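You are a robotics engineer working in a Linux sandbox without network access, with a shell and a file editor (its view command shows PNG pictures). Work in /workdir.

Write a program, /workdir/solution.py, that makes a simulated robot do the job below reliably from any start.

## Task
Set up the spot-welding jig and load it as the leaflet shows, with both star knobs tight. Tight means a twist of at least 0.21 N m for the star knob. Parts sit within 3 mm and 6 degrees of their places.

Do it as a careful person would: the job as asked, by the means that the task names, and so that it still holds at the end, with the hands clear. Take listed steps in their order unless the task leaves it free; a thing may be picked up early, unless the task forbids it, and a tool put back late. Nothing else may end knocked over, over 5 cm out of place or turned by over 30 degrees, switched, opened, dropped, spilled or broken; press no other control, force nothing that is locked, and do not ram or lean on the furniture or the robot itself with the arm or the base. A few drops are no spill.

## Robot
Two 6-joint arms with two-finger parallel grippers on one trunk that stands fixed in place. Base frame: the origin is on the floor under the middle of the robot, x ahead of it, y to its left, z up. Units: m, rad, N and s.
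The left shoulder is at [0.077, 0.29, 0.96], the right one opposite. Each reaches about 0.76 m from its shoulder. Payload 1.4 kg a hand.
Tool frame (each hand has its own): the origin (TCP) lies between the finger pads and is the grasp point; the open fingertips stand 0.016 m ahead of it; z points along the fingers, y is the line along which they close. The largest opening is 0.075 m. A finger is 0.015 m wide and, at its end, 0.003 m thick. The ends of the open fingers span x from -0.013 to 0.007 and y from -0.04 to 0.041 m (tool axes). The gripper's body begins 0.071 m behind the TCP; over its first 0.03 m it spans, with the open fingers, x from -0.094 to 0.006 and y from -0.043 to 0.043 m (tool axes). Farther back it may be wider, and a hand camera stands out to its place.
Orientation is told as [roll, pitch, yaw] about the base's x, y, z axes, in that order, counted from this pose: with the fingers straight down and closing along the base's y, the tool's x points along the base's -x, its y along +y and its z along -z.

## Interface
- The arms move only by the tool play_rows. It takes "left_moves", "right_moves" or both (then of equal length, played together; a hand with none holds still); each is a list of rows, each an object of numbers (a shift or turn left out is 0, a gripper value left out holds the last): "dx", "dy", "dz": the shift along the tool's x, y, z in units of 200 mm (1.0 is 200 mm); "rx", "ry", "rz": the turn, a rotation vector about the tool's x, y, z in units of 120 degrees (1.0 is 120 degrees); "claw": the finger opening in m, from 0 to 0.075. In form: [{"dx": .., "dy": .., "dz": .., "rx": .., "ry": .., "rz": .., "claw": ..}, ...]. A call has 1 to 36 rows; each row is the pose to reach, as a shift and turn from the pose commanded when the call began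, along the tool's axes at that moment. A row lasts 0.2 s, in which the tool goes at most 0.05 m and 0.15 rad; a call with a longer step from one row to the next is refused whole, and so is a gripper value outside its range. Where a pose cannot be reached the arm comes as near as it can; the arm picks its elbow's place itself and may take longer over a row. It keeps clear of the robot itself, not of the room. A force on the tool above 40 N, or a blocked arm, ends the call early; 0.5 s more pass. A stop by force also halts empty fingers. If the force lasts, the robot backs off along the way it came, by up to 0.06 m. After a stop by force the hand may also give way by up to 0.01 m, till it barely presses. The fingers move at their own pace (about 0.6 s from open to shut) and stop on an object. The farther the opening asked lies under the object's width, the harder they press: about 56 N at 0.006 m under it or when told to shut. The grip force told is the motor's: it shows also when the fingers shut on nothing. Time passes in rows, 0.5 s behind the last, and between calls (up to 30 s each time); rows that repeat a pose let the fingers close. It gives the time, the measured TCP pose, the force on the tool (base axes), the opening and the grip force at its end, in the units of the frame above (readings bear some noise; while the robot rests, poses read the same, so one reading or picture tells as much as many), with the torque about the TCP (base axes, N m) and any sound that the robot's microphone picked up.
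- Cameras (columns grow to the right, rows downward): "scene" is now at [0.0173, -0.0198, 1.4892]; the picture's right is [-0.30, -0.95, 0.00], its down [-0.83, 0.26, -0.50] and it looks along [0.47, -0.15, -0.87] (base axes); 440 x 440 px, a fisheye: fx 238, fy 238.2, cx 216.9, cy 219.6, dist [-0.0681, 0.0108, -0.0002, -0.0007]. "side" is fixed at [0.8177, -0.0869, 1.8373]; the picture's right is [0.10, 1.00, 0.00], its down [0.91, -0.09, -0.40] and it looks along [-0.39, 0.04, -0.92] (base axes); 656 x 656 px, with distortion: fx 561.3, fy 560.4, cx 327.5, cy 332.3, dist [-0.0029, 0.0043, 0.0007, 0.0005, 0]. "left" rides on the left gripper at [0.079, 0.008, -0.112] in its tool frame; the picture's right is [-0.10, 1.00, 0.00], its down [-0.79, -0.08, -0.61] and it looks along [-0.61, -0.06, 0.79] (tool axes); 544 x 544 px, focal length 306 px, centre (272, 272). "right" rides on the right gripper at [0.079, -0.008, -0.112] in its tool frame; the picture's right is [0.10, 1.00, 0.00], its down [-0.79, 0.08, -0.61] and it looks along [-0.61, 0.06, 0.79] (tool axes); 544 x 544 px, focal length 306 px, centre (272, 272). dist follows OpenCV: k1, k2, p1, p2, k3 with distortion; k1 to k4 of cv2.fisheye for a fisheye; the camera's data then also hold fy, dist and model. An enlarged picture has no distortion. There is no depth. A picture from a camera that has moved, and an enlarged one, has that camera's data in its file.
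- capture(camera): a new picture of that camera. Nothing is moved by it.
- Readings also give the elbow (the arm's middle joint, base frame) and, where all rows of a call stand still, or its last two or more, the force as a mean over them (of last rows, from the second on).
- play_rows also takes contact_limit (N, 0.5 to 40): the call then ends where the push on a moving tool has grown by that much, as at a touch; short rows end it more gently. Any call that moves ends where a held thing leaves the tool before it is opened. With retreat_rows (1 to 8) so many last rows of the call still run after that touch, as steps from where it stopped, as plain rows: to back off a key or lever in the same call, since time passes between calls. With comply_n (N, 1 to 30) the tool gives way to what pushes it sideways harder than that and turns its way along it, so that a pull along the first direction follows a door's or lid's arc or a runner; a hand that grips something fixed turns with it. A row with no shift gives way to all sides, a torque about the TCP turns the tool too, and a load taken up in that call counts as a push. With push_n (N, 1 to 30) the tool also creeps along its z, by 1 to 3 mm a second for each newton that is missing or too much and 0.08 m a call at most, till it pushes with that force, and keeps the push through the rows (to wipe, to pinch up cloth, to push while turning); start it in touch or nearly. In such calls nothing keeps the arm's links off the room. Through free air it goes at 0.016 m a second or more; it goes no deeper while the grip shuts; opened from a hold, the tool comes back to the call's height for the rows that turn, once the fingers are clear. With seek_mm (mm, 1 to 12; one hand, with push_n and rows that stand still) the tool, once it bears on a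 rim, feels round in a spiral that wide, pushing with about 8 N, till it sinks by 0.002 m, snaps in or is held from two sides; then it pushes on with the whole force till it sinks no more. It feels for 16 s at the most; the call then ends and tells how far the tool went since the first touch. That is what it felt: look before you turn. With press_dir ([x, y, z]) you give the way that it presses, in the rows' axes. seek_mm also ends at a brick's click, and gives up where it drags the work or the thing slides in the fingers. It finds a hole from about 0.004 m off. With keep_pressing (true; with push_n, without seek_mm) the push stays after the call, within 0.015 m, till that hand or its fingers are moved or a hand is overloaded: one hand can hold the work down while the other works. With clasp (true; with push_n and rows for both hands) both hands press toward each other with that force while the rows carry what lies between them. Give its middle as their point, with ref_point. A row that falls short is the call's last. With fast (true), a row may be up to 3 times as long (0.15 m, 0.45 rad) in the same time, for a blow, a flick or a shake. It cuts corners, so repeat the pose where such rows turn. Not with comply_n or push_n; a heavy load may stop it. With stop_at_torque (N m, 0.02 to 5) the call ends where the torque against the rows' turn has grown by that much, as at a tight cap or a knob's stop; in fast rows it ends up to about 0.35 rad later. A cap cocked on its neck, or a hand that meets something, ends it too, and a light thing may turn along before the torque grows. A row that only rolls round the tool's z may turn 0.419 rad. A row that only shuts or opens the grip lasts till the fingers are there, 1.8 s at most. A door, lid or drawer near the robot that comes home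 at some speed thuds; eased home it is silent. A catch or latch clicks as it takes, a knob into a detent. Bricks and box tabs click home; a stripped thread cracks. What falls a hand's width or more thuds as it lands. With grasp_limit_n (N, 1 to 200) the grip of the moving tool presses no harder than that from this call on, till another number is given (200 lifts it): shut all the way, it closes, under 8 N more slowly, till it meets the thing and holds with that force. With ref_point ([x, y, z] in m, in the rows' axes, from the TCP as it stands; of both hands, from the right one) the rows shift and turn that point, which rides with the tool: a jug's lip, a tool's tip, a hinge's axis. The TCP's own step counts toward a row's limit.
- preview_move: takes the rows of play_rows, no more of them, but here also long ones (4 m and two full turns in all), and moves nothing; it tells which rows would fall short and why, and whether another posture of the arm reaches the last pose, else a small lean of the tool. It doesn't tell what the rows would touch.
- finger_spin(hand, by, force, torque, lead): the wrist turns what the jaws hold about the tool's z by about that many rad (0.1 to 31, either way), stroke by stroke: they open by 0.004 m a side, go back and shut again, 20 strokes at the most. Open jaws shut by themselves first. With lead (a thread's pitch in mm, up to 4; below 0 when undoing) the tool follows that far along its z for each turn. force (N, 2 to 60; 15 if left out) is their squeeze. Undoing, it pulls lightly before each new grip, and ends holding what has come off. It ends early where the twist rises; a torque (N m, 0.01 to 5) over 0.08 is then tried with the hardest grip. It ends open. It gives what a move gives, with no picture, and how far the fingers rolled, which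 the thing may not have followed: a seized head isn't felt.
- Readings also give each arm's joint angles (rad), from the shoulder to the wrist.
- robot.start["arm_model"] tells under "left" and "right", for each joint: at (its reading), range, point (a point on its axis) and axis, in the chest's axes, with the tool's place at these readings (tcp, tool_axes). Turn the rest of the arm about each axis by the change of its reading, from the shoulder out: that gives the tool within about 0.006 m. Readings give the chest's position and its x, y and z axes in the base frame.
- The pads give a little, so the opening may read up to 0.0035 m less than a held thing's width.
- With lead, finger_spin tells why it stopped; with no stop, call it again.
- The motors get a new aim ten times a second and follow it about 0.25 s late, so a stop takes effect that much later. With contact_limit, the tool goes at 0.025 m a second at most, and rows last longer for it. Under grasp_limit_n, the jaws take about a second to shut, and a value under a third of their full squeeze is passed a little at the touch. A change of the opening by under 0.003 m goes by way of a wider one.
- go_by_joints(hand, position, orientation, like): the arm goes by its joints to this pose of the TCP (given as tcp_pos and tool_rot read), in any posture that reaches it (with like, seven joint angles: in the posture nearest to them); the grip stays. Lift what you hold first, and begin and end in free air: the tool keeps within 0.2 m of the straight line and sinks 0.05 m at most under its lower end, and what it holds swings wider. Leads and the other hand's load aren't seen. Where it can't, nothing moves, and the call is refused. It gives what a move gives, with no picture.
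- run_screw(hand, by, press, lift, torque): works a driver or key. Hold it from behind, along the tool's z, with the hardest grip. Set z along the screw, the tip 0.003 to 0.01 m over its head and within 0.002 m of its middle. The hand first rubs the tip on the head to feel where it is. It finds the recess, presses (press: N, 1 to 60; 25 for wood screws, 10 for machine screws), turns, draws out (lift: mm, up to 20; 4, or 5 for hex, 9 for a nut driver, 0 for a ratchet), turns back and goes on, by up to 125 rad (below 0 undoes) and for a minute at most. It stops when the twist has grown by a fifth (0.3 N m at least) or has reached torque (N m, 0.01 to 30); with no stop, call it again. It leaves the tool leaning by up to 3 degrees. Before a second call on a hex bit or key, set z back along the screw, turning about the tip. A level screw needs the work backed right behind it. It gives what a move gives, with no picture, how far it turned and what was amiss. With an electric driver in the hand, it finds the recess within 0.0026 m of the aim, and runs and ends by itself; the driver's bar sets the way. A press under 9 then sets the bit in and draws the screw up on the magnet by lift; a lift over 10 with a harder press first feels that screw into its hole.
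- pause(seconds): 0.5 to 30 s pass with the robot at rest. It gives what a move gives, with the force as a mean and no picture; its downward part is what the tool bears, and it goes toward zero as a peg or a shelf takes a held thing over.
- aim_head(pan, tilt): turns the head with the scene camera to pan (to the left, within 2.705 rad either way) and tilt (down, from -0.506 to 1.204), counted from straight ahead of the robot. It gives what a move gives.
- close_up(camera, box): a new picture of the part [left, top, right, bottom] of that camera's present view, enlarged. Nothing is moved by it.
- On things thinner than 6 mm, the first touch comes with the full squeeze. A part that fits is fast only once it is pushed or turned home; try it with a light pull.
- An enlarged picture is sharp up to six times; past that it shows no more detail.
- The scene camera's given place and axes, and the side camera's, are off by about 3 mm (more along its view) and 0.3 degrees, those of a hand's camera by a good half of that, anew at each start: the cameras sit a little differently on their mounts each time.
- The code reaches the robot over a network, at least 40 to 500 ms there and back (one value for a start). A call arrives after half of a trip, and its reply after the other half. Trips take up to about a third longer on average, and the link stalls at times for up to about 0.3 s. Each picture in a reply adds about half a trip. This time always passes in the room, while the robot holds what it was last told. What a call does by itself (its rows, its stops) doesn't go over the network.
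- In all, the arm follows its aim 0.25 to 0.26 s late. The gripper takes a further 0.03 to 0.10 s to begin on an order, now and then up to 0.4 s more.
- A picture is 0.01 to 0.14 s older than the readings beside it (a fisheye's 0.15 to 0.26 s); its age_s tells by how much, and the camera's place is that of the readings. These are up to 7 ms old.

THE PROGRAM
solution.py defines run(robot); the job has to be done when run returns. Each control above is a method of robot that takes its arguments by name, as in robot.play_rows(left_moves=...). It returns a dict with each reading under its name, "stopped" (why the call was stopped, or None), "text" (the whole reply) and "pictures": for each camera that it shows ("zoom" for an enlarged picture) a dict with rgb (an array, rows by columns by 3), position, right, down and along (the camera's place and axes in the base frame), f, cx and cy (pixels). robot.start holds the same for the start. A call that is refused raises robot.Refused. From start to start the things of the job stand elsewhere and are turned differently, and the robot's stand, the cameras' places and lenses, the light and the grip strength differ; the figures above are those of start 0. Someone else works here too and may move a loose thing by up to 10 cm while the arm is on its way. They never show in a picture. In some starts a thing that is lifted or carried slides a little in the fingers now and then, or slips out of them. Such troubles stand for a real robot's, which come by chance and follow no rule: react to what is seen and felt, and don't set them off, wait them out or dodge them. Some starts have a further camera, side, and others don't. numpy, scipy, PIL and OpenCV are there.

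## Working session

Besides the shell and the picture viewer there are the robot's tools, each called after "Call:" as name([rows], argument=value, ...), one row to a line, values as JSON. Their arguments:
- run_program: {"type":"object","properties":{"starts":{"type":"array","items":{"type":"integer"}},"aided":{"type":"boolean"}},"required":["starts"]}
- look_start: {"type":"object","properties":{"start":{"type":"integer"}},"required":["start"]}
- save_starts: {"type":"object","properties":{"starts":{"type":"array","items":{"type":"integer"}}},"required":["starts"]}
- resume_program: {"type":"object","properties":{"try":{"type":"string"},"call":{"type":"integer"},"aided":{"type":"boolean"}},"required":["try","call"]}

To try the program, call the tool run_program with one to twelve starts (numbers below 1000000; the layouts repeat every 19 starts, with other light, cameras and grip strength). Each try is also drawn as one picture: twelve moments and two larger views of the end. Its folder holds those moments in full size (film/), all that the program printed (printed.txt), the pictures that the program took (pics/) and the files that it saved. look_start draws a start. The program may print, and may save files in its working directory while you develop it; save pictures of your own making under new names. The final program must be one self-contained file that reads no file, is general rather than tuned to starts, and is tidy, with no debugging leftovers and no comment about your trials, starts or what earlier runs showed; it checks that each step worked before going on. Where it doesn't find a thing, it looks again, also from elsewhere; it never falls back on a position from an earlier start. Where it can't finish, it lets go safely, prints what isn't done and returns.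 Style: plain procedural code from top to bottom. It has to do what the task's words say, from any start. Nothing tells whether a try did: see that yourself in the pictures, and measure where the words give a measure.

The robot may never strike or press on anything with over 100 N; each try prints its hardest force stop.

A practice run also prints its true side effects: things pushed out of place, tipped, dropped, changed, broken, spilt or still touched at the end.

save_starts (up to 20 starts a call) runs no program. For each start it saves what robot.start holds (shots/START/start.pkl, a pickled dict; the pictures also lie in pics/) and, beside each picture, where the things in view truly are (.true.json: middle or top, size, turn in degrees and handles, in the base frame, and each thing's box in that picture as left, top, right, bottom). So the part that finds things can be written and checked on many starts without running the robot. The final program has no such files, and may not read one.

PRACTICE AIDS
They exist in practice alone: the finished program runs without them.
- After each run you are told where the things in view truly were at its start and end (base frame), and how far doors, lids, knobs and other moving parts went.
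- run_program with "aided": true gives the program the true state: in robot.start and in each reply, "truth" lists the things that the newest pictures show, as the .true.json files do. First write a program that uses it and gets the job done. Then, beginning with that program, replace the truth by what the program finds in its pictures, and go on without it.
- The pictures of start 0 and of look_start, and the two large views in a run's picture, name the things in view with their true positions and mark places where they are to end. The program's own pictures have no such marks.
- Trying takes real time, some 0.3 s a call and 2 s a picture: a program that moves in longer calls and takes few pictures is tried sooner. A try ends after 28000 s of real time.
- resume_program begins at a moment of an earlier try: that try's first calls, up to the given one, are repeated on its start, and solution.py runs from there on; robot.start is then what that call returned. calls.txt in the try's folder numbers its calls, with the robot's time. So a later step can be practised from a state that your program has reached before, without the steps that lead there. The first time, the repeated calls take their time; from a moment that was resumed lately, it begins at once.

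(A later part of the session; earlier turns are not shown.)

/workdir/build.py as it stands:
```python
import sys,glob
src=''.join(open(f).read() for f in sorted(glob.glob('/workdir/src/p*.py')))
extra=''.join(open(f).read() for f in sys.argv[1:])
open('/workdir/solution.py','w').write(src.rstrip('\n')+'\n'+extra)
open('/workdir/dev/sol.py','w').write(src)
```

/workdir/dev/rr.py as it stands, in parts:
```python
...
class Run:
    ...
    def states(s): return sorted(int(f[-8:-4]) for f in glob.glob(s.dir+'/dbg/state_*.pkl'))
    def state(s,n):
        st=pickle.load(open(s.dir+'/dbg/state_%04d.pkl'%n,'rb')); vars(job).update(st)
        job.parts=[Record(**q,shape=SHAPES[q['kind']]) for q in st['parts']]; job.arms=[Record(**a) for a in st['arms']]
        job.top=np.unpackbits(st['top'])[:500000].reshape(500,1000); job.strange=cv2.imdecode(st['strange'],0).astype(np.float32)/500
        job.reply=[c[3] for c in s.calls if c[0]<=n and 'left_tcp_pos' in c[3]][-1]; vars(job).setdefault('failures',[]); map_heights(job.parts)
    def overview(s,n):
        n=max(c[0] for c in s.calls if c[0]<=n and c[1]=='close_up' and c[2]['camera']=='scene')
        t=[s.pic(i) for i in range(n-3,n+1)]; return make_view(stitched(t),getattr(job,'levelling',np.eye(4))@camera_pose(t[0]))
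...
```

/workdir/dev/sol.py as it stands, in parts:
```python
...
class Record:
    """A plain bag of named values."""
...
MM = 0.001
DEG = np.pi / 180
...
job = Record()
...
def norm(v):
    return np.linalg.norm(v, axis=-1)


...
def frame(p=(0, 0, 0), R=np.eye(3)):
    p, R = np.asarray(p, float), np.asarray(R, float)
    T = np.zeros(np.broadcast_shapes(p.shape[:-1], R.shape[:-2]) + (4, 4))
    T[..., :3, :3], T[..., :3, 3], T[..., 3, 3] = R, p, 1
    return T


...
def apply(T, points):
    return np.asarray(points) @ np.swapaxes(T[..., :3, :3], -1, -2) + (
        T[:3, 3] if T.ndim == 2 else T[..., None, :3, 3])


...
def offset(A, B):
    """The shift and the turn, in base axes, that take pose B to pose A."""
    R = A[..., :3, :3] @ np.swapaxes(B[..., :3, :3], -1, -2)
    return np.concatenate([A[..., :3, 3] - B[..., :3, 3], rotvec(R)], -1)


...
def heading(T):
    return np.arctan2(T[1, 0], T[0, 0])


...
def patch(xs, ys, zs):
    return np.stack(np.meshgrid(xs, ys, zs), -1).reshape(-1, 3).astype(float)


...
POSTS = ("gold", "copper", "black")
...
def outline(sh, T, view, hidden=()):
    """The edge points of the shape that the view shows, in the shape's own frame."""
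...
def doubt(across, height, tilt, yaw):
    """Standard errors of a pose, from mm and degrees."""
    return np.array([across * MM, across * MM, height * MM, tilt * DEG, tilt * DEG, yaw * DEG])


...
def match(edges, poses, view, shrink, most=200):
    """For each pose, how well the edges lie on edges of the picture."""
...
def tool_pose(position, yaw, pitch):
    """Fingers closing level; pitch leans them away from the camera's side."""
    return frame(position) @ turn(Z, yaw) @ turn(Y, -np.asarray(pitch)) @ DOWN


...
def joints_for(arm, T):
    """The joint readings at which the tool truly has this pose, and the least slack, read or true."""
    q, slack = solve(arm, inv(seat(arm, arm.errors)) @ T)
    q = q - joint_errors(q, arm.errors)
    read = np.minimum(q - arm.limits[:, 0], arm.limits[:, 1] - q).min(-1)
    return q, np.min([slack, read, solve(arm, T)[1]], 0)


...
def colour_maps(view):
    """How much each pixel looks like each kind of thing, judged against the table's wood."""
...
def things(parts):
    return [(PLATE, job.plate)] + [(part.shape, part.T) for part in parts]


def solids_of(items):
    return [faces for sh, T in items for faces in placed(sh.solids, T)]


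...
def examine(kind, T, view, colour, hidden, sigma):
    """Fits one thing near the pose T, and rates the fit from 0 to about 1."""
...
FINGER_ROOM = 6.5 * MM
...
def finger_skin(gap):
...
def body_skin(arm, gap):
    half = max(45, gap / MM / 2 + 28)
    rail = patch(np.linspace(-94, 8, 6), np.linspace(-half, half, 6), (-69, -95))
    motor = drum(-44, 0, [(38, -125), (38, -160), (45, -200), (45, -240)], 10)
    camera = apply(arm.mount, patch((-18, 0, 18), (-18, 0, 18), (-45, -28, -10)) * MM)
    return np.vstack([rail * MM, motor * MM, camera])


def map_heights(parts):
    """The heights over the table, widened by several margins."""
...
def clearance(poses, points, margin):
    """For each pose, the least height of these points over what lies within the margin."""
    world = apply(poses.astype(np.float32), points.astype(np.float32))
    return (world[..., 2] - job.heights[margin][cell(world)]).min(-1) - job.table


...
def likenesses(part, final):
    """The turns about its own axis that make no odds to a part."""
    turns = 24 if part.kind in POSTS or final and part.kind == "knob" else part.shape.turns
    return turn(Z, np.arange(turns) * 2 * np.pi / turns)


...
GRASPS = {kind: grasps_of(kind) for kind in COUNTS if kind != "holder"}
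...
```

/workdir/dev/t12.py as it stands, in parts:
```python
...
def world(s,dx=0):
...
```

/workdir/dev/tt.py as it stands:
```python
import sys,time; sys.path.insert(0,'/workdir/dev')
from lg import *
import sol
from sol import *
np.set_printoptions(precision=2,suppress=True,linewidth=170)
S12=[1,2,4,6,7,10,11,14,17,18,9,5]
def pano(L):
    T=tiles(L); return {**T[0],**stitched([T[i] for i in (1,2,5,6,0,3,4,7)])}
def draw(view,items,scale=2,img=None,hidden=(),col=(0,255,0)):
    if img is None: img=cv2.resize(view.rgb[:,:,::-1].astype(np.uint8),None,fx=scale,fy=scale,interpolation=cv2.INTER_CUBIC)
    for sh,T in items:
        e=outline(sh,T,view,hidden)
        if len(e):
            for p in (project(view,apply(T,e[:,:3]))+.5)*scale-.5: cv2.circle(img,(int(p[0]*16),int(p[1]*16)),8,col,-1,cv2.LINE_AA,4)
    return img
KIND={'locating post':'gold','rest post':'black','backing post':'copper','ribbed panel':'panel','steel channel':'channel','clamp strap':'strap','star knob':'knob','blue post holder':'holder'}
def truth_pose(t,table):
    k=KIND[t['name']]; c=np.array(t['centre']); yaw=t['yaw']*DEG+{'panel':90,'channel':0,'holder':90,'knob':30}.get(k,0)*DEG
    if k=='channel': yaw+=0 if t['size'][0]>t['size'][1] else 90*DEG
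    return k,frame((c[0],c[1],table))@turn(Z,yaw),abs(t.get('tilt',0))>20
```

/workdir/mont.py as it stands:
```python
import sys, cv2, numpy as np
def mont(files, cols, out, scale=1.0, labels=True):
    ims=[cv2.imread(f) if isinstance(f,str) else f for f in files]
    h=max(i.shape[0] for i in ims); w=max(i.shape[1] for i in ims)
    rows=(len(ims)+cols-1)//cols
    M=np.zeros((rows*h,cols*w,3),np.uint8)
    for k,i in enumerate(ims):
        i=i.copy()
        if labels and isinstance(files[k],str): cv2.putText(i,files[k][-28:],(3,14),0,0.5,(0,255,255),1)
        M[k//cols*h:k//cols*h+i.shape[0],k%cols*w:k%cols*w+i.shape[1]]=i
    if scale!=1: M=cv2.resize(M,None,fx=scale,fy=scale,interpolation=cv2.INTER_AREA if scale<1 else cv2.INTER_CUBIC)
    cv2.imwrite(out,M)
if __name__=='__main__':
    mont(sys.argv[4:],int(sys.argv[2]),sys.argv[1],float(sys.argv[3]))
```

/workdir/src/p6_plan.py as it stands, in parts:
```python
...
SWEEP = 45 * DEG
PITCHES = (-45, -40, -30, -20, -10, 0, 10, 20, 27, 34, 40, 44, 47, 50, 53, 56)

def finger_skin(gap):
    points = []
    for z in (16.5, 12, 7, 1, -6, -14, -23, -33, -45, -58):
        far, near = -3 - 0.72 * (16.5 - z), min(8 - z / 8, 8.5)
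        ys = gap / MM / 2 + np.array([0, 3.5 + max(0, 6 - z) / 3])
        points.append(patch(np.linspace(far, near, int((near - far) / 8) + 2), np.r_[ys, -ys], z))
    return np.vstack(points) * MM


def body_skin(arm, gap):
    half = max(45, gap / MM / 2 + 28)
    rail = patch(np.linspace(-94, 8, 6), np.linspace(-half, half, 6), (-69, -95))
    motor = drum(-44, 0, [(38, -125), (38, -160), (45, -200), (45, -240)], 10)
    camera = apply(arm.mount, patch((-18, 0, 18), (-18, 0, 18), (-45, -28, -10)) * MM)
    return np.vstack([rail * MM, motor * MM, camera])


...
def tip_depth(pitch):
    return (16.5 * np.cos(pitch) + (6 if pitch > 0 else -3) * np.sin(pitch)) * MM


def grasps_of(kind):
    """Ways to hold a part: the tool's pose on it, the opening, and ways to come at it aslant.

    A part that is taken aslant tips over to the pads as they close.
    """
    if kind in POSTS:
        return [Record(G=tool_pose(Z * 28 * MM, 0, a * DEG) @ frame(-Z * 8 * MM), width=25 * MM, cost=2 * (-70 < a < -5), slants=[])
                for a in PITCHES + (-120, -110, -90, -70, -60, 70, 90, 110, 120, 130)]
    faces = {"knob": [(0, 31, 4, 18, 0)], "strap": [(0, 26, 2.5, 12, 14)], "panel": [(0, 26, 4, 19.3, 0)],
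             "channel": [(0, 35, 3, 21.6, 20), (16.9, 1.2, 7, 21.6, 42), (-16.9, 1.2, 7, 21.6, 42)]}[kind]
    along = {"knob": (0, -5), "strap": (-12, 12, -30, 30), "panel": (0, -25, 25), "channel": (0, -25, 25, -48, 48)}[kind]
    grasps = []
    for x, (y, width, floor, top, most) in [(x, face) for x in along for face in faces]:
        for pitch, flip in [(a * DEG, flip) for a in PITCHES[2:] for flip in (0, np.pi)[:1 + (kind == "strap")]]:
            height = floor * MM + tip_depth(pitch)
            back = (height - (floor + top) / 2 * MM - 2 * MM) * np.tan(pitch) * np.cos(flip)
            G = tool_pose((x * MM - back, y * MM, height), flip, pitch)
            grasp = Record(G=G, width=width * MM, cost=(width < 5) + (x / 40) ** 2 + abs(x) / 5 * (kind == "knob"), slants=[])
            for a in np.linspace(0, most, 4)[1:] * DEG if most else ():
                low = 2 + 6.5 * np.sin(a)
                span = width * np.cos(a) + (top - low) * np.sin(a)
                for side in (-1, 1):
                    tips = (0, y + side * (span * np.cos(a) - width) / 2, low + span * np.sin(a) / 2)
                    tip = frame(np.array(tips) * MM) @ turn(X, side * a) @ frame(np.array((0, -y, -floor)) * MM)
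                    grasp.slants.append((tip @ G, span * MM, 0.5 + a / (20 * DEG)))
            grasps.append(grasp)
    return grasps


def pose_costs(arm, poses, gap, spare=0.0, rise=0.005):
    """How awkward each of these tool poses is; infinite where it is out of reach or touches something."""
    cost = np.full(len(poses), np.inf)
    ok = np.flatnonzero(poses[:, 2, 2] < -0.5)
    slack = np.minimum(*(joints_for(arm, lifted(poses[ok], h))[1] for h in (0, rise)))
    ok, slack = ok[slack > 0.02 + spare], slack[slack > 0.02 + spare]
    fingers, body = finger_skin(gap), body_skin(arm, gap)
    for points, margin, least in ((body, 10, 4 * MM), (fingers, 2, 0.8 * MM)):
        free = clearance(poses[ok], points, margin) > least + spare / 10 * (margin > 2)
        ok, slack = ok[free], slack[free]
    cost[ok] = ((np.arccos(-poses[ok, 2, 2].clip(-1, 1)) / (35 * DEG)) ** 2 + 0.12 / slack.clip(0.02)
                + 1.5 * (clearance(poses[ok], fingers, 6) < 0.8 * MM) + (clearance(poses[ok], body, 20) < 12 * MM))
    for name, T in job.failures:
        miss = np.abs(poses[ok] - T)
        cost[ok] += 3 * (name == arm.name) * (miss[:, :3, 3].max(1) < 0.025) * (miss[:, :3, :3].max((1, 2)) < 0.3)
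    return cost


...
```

Call:
run_program(starts=[3])

```text
start 3: the program ran to its end; ended at 278 s after 180 calls; force stops 0; side effects: none; picture: runs/017_start3/film.png
truly, at the start (base frame, m): locating post middle [0.429, 0.409, 0.768], turned -23.0 degrees; locating post middle [0.292, 0.349, 0.768], turned 57.0 degrees; locating post middle [0.611, 0.288, 0.768], turned -102.0 degrees; locating post middle [0.59, 0.204, 0.768], turned 126.0 degrees; rest post middle [0.335, 0.188, 0.761], turned -155.0 degrees; rest post middle [0.368, 0.363, 0.761], turned 31.0 degrees; backing post middle [0.413, 0.191, 0.761], turned 33.0 degrees; backing post middle [0.405, 0.489, 0.761], turned -121.0 degrees; ribbed panel middle [0.359, -0.375, 0.75], turned 92.0 degrees; steel channel middle [0.472, -0.273, 0.751], turned 178.0 degrees; clamp strap middle [0.319, 0.016, 0.746], turned 98.0 degrees; steel channel middle [0.594, -0.324, 0.751], turned -41.0 degrees; clamp strap middle [0.314, -0.163, 0.746], turned -122.0 degrees; star knob middle [0.545, 0.454, 0.749], turned -154.0 degrees; star knob middle [0.478, 0.408, 0.749], turned 179.0 degrees; blue post holder middle [0.44, 0.275, 0.749], turned -90.0 degrees
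truly, at the end (base frame, m): locating post middle [0.429, 0.409, 0.768], turned -23.0 degrees; locating post middle [0.292, 0.349, 0.768], turned 57.0 degrees; locating post middle [0.611, 0.288, 0.768], turned -102.0 degrees; locating post middle [0.59, 0.204, 0.768], turned 126.0 degrees; rest post middle [0.335, 0.188, 0.761], turned -155.0 degrees; rest post middle [0.368, 0.363, 0.761], turned 31.0 degrees; backing post middle [0.413, 0.191, 0.761], turned 33.0 degrees; backing post middle [0.405, 0.489, 0.761], turned -121.0 degrees; ribbed panel middle [0.359, -0.375, 0.75], turned 92.0 degrees; steel channel middle [0.472, -0.273, 0.751], turned 178.0 degrees; clamp strap middle [0.319, 0.016, 0.746], turned 98.0 degrees; steel channel middle [0.594, -0.324, 0.751], turned -41.0 degrees; clamp strap middle [0.314, -0.163, 0.746], turned -122.0 degrees; star knob middle [0.547, 0.456, 0.749], turned -154.0 degrees; star knob middle [0.478, 0.408, 0.749], turned 179.0 degrees; blue post holder middle [0.44, 0.275, 0.749], turned -90.0 degrees
40 0 model 16.5 [21.9 20.1 18.3 17.9 17.8] [-0.1 -0.1 -0.1] [-4.0, -2.4, 6.8]
48 0 model 15.5 [20.5 17.7 17.3 17.6 17.1] [ 0.1 -0.5  0.1] [-3.2, -2.4, 4.7]
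53 0 model 15.6 [16.9 16.7 15.8 15.8 15.4] [ 0.5 -0.7 -0. ] [-8.2, -4.4, 6.6]
58 0 model 31.5 [21.6 20.7 19.9 19.4 18.7] [-0.5  1.2  0. ] [-10.1, -5.0, 14.2]
63 0 model 47.1 [34.9 34.5 34.9 34.6 33.4] [-0.4  0.8 -0. ] [-6.8, -2.8, 11.5]
68 0 model 62.3 [49.4 50.8 50.6 51.3 51.1] [ 0.2 -0.4 -0. ] [-5.6, -3.0, 10.0]
75 0 model 82.9 [71.9 69.7 70.3 70.2 71.9] [ 0.8 -1.2 -0.2] [-3.1, -1.4, 5.4]
55 20 model 29.6 [23.  20.8 20.4 20.2 19.8] [-0.2  0.   0.4] [-8.3, -6.1, 7.5]
55 -20 model 28.0 [37.5 36.5 35.7 35.3 35.4] [ 0.3  0.7 -0.4] [-4.6, -2.4, 7.2]
0 50 model 27.8 [29.4 30.2 28.9 28.6 28.1] [ 0.6 -1.2  0.2] [-5.1, -2.1, 3.4]
0 60 model 27.7 [29.3 28.7 28.7 28.4 28.1] [ 1.2 -1.7  0.2] [-4.7, -2.8, 5.4]
0 70 model 26.8 [28.8 28.4 27.8 27.6 27.4] [ 1.2 -2.   0. ] [-4.0, -1.6, 4.0]
-38 0 no pose
-42 0 no pose
-46 0 no pose
-52 0 no pose
```

```bash
cd /workdir; python3 - <<'EOF'
p='src/p6_plan.py'; s=open(p).read()
s=s.replace("PITCHES = (-45, -40, -30, -20, -10, 0, 10, 20, 27, 34, 40, 44, 47, 50, 53, 56)","PITCHES = (-30, -20, -10, 0, 10, 20, 27, 34, 40, 44, 47, 50, 53, 56, 60)")
s=s.replace("far, near = -3 - 0.72 * (16.5 - z), min(8 - z / 8, 8.5)","far, near = min(-3 - 0.72 * (16.5 - z), -7.5), 7.5")
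s=s.replace("""    rail = patch(np.linspace(-94, 8, 6), np.linspace(-half, half, 6), (-69, -95))
""","""    rail = np.vstack([patch(np.linspace(-94, 8, 6), np.linspace(-half, half, 6), (-69, -95)), patch(-90, (-30, 0, 30), -52)])
""")
s=s.replace("camera = apply(arm.mount, patch((-18, 0, 18), (-18, 0, 18), (-45, -28, -10)) * MM)","camera = apply(arm.mount, patch((-23, -8, 8, 23), (-11, 11), (-37, -20, -3)) * MM) * (1, 1, 1)")
s=s.replace("(16.5 * np.cos(pitch) + (6 if pitch > 0 else -3) * np.sin(pitch)) * MM","(16.5 * np.cos(pitch) + 7.2 * abs(np.sin(pitch))) * MM")
s=s.replace("""        return [Record(G=tool_pose(Z * 28 * MM, 0, a * DEG) @ frame(-Z * 8 * MM), width=25 * MM, cost=2 * (-70 < a < -5), slants=[])
                for a in PITCHES + (-120, -110, -90, -70, -60, 70, 90, 110, 120, 130)]""","""        holds = [(28, a) for a in PITCHES + (-120, -110, -90, -70, -60, -34, 70, 90, 110, 120, 130)] + [(35, a) for a in PITCHES[-6:]]
        return [Record(G=tool_pose(Z * z * MM, 0, a * DEG) @ frame(-Z * 9 * MM), width=25 * MM, cost=2 * (-70 < a < -5) + (z > 30), slants=[])
                for z, a in holds]""")
s=s.replace("for a in PITCHES[2:] for flip","for a in PITCHES for flip")
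s=s.replace('"knob": [(0, 31, 4, 18, 0)]','"knob": [(0, 31, 4, 18, 20), (0, 31, 11, 18, 0)]')
s=s.replace("poses[:, 2, 2] < -0.5","poses[:, 2, 2] < -0.45")
open(p,'w').write(s)
EOF
python3 build.py; export OMP_NUM_THREADS=1; (python3 dev/t12.py 0 17 11 1 2 > v/o1.txt &  python3 dev/t12.py 0 12 14 13 6 5 > v/o2.txt; wait); cat v/o1.txt v/o2.txt
```

```text
17 16 hops 47 s gol(l p34 s0>p34 4.6) gol(l p53 s0>p53 9.7) cop(l p34 s0>p34 4.5) bla(r p47 s0>p47 7.4) pan(r p27 s0>p27 4.2) cha(r p44 s0>p44 7.2) str(r p27 s0>p27 4.1) kno(l p50 s0>p50* 13.3)
11 14 hops 41 s bla(l p-30 s0>p60 10.1) FAIL:channel[[0.695, -0.384]] kno(l p40 s7>p40 5.3)
1 17 hops 57 s gol(l p53 s0>p53 8.6) pan(r p0 s0>p0* 6.9) cha(r p-10 s7>p-10* 6.3) cha(l p44 s14>p44 11.1)
2 16 hops 38 s gol(l p44 s0>p44 5.5) cha(l p20 s13>p20 4.6) cha(r p-10 s-13>p-10* 7.6)
12 15 hops 37 s gol(l p34 s0>p34 4.3) FAIL:gold[[0.706, 0.426]] pan(r p0 s0>p0* 7.3) cha(l p27 s0>p27 4.9) kno(l p34 s0>p34 4.4)
14 17 hops 44 s gol(l p40 s0>p40 5.5) gol(l p27 s0>p27* 8.2) cop(l p34 s0>p34 4.3) cop(l p34 s0>p34* 7.8) bla(l p27 s0>p27 4.2) bla(r p40 s0>p40 5.0) cha(r p44 s0>p44 7.0)
13 16 hops 46 s gol(l p34 s0>p34 4.2) pan(r p0 s0>p0* 6.7) cha(r p44 s0>p44 6.9) cha(l p44 s-13>p44 10.1)
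6 15 hops 43 s gol(l p44 s0>p44 5.9) bla(l p34 s0>p34 4.2) bla(l p34 s0>p34 4.4) pan(l p40 s0>p40 5.9) cha(r p44 s-7>p44 5.1) cha(l p47 s0>p47 10.4)
5 16 hops 35 s gol(l p34 s0>p34 4.1) cop(l p0 s0>p0* 10.1) cop(l p-37 s0>p53 6.4) pan(r p27 s0>p27 4.2) cha(r p47 s0>p47 8.2) str(l p20 s14>p20 5.1)
```

```bash
cd /workdir; cat > dev/t18.py <<'EOF'
from t12 import *
world(11); P=[p for p in job.parts if p.kind=='channel']
for p in P: print(p.T[:2,3],heading(p.T)/DEG)
p=P[0] if P[0].T[0,3]>.69 else P[1]
map_heights(job.parts); arm=job.arms[1]
rows=[]
for g in GRASPS['channel']:
  for G,span,extra in [(g.G,g.width,0)]+g.slants:
    for L in likenesses(p,False):
      T=p.T@L@G; s=joints_for(arm,T)[1]
      if s>0: rows.append((round(float(s),3),round(g.width*1000),(G[:3,3]*1000).round().tolist(),round(np.arctan2(-T[2,0],-T[2,2])/DEG),round(np.arcsin(T[2,1])/DEG),round(clearance(T[None],finger_skin(span+2*FINGER_ROOM),2)[0]*1000),round(clearance(T[None],body_skin(arm,span+.013),10)[0]*1000)))
for r in sorted(rows)[::-1][:14]: print(r)
EOF
OMP_NUM_THREADS=1 python3 dev/t18.py
```

```text
[ 0.69 -0.38] -100.0
[ 0.5  -0.29] -83.0
(0.429, 1, [45.0, -25.0, 23.0], 20, 42, 0, 39)
(0.429, 1, [-3.0, 25.0, 23.0], 20, -42, 0, 39)
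(0.427, 1, [24.0, -25.0, 23.0], 10, 42, 0, 42)
(0.427, 1, [22.0, 25.0, 23.0], 20, -42, 0, 39)
(0.427, 1, [-26.0, 25.0, 23.0], 10, -42, 0, 42)
(0.426, 1, [-49.0, 25.0, 23.0], 10, -42, 0, 42)
(0.425, 1, [-1.0, -25.0, 23.0], 10, 42, 0, 42)
(0.424, 1, [47.0, -25.0, 23.0], 10, 42, 0, 42)
(0.424, 1, [-28.0, 25.0, 23.0], 20, -42, 0, 39)
(0.423, 1, [22.0, -25.0, 23.0], 20, 42, 0, 39)
(0.421, 1, [-1.0, 25.0, 23.0], 10, -42, 0, 42)
(0.419, 1, [45.0, 25.0, 23.0], 20, -42, 0, 39)
(0.419, 1, [21.0, 25.0, 23.0], 27, -42, 0, 36)
(0.417, 1, [44.0, 25.0, 23.0], 27, -42, 0, 36)
```

View /workdir/shots/11/pics/000_scene.png

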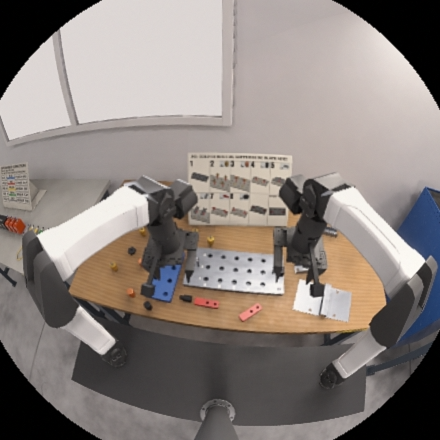

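```bash
cd /workdir; cat > dev/t19.py <<'EOF'
from rr import *
for s in (22,24,26,27,29):
    R=Run(15,s); out={}
    for n in R.states()[::2]+R.states()[-1:]:
        R.state(n); v=R.overview(n); col=colour_maps(v)
        for p in job.parts:
            if p.seated:
                others=things([o for o in job.parts if o is not p])
                f=examine(p.kind,p.T,v,col[p.kind],solids_of(others),doubt(1,0,0,1 if p.kind!='knob' else 20))
                if p.kind in POSTS and any(o.seated and o.kind=='panel' for o in job.parts): continue
                e=match(outline(p.shape,f.T,v,solids_of(others)),f.T[None],v,1)[0]
                out.setdefault(p.kind,[]).append((f.rating,f.share,e,f.count,norm(offset(f.T,p.T)[:3])*1000))
    print(s,' '.join('%s r%.2f s%.2f e%.2f n%d d%.1f|'%(k,*np.min(x,0)[:4],np.max(x,0)[4]) for k,x in out.items()),flush=True)
def logs(v): return np.log(cv2.GaussianBlur(v.rgb.astype(np.float32),(0,0),1.0)+12)
ims=[]
for s,i in ((25,-1),(24,7),(22,12),(29,15)):
    R=Run(15,s); st=R.states(); R.state(st[i]); a=R.overview(st[i]); b=R.overview(st[i-1])
    d=logs(a)-logs(b); d-=np.median(d,(0,1)); m=np.abs(d).max(2); ims.append(np.dstack([(m*800).clip(0,255).astype(np.uint8)]*3)[:,200:1500])
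mont(ims,1,'/workdir/v/a.png',.6)
EOF
OMP_NUM_THREADS=1 python3 dev/t19.py
```

```text
22 gold r0.79 s0.99 e0.52 n140 d0.4| copper r0.58 s1.00 e0.58 n127 d0.2| black r1.44 s1.00 e0.63 n126 d0.7| panel r0.92 s1.00 e0.54 n255 d1.1| channel r0.77 s0.94 e0.43 n182 d1.6| strap r0.97 s0.88 e0.40 n128 d1.2| knob r1.23 s0.98 e0.53 n168 d0.6|
24 gold r0.84 s0.99 e0.49 n140 d0.4| copper r0.59 s0.99 e0.54 n126 d0.6| black r1.43 s1.00 e0.62 n127 d0.5| panel r0.90 s0.99 e0.53 n224 d0.5| channel r0.79 s0.99 e0.43 n184 d0.5| strap r1.11 s0.96 e0.44 n127 d0.7| knob r1.03 s0.95 e0.52 n165 d0.6|
26 gold r1.01 s0.98 e0.49 n138 d0.3| copper r0.65 s1.00 e0.55 n127 d0.4| black r1.41 s1.00 e0.61 n127 d0.6| panel r0.88 s0.99 e0.51 n221 d1.0| channel r0.79 s0.97 e0.44 n178 d1.3| strap r1.09 s0.96 e0.42 n125 d0.6| knob r1.13 s1.00 e0.48 n166 d0.5|
27 gold r1.20 s0.98 e0.50 n140 d0.5| copper r1.09 s0.99 e0.57 n126 d0.4| black r1.33 s1.00 e0.60 n127 d0.3| panel r0.91 s1.00 e0.53 n224 d0.4| channel r0.73 s0.97 e0.37 n179 d1.6| strap r0.97 s0.88 e0.40 n128 d0.7| knob r0.92 s0.99 e0.50 n167 d0.3|
29 gold r1.10 s0.99 e0.48 n138 d0.3| copper r0.45 s1.00 e0.55 n127 d0.4| black r1.01 s0.98 e0.56 n127 d0.4| panel r0.88 s1.00 e0.51 n223 d0.6| channel r0.72 s0.95 e0.37 n180 d1.2| strap r1.13 s0.99 e0.42 n127 d0.7| knob r0.79 s0.94 e0.46 n165 d0.4|
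```

View /workdir/v/a.png

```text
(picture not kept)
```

```bash
cd /workdir
mkdir -p old; cp -r src old/src_015; grep -n "search(" src/*.py | cut -c1-170
```

```text
src/p3_vision.py:113:def search(sh, T, view, pivot, sigma, shrinks, hidden=(), tries=1500, colour=None):
src/p5_survey.py:51:            found.append(search(PLATE, poses[best], view, poses[best], doubt(6, 10, 0, 2), (3, 2, 1, 1)))
src/p5_survey.py:152:    T = search(sh, T, view, pivot, sigma, (2, 1, 1), hidden, 200, colour)[0]
src/p5_survey.py:183:            starts = [search(sh, resting(sh, rest, *spot[:2], yaw, job.table), view, frame(spot),
src/p7_act.py:46:        start = search(PLATE, job.plate, view, wrist, doubt(12, 10, 2.5, 2.5) * wide, (10, 7, 5, 3, 2)[0 if wide > 0.3 else 3:],
src/p7_act.py:86:        start = search(part.shape, T, view, pivot, sigma, (8, 5, 3, 2)[int(sigma[:3].max() < 5 * MM):], hidden, 800)[0]
```

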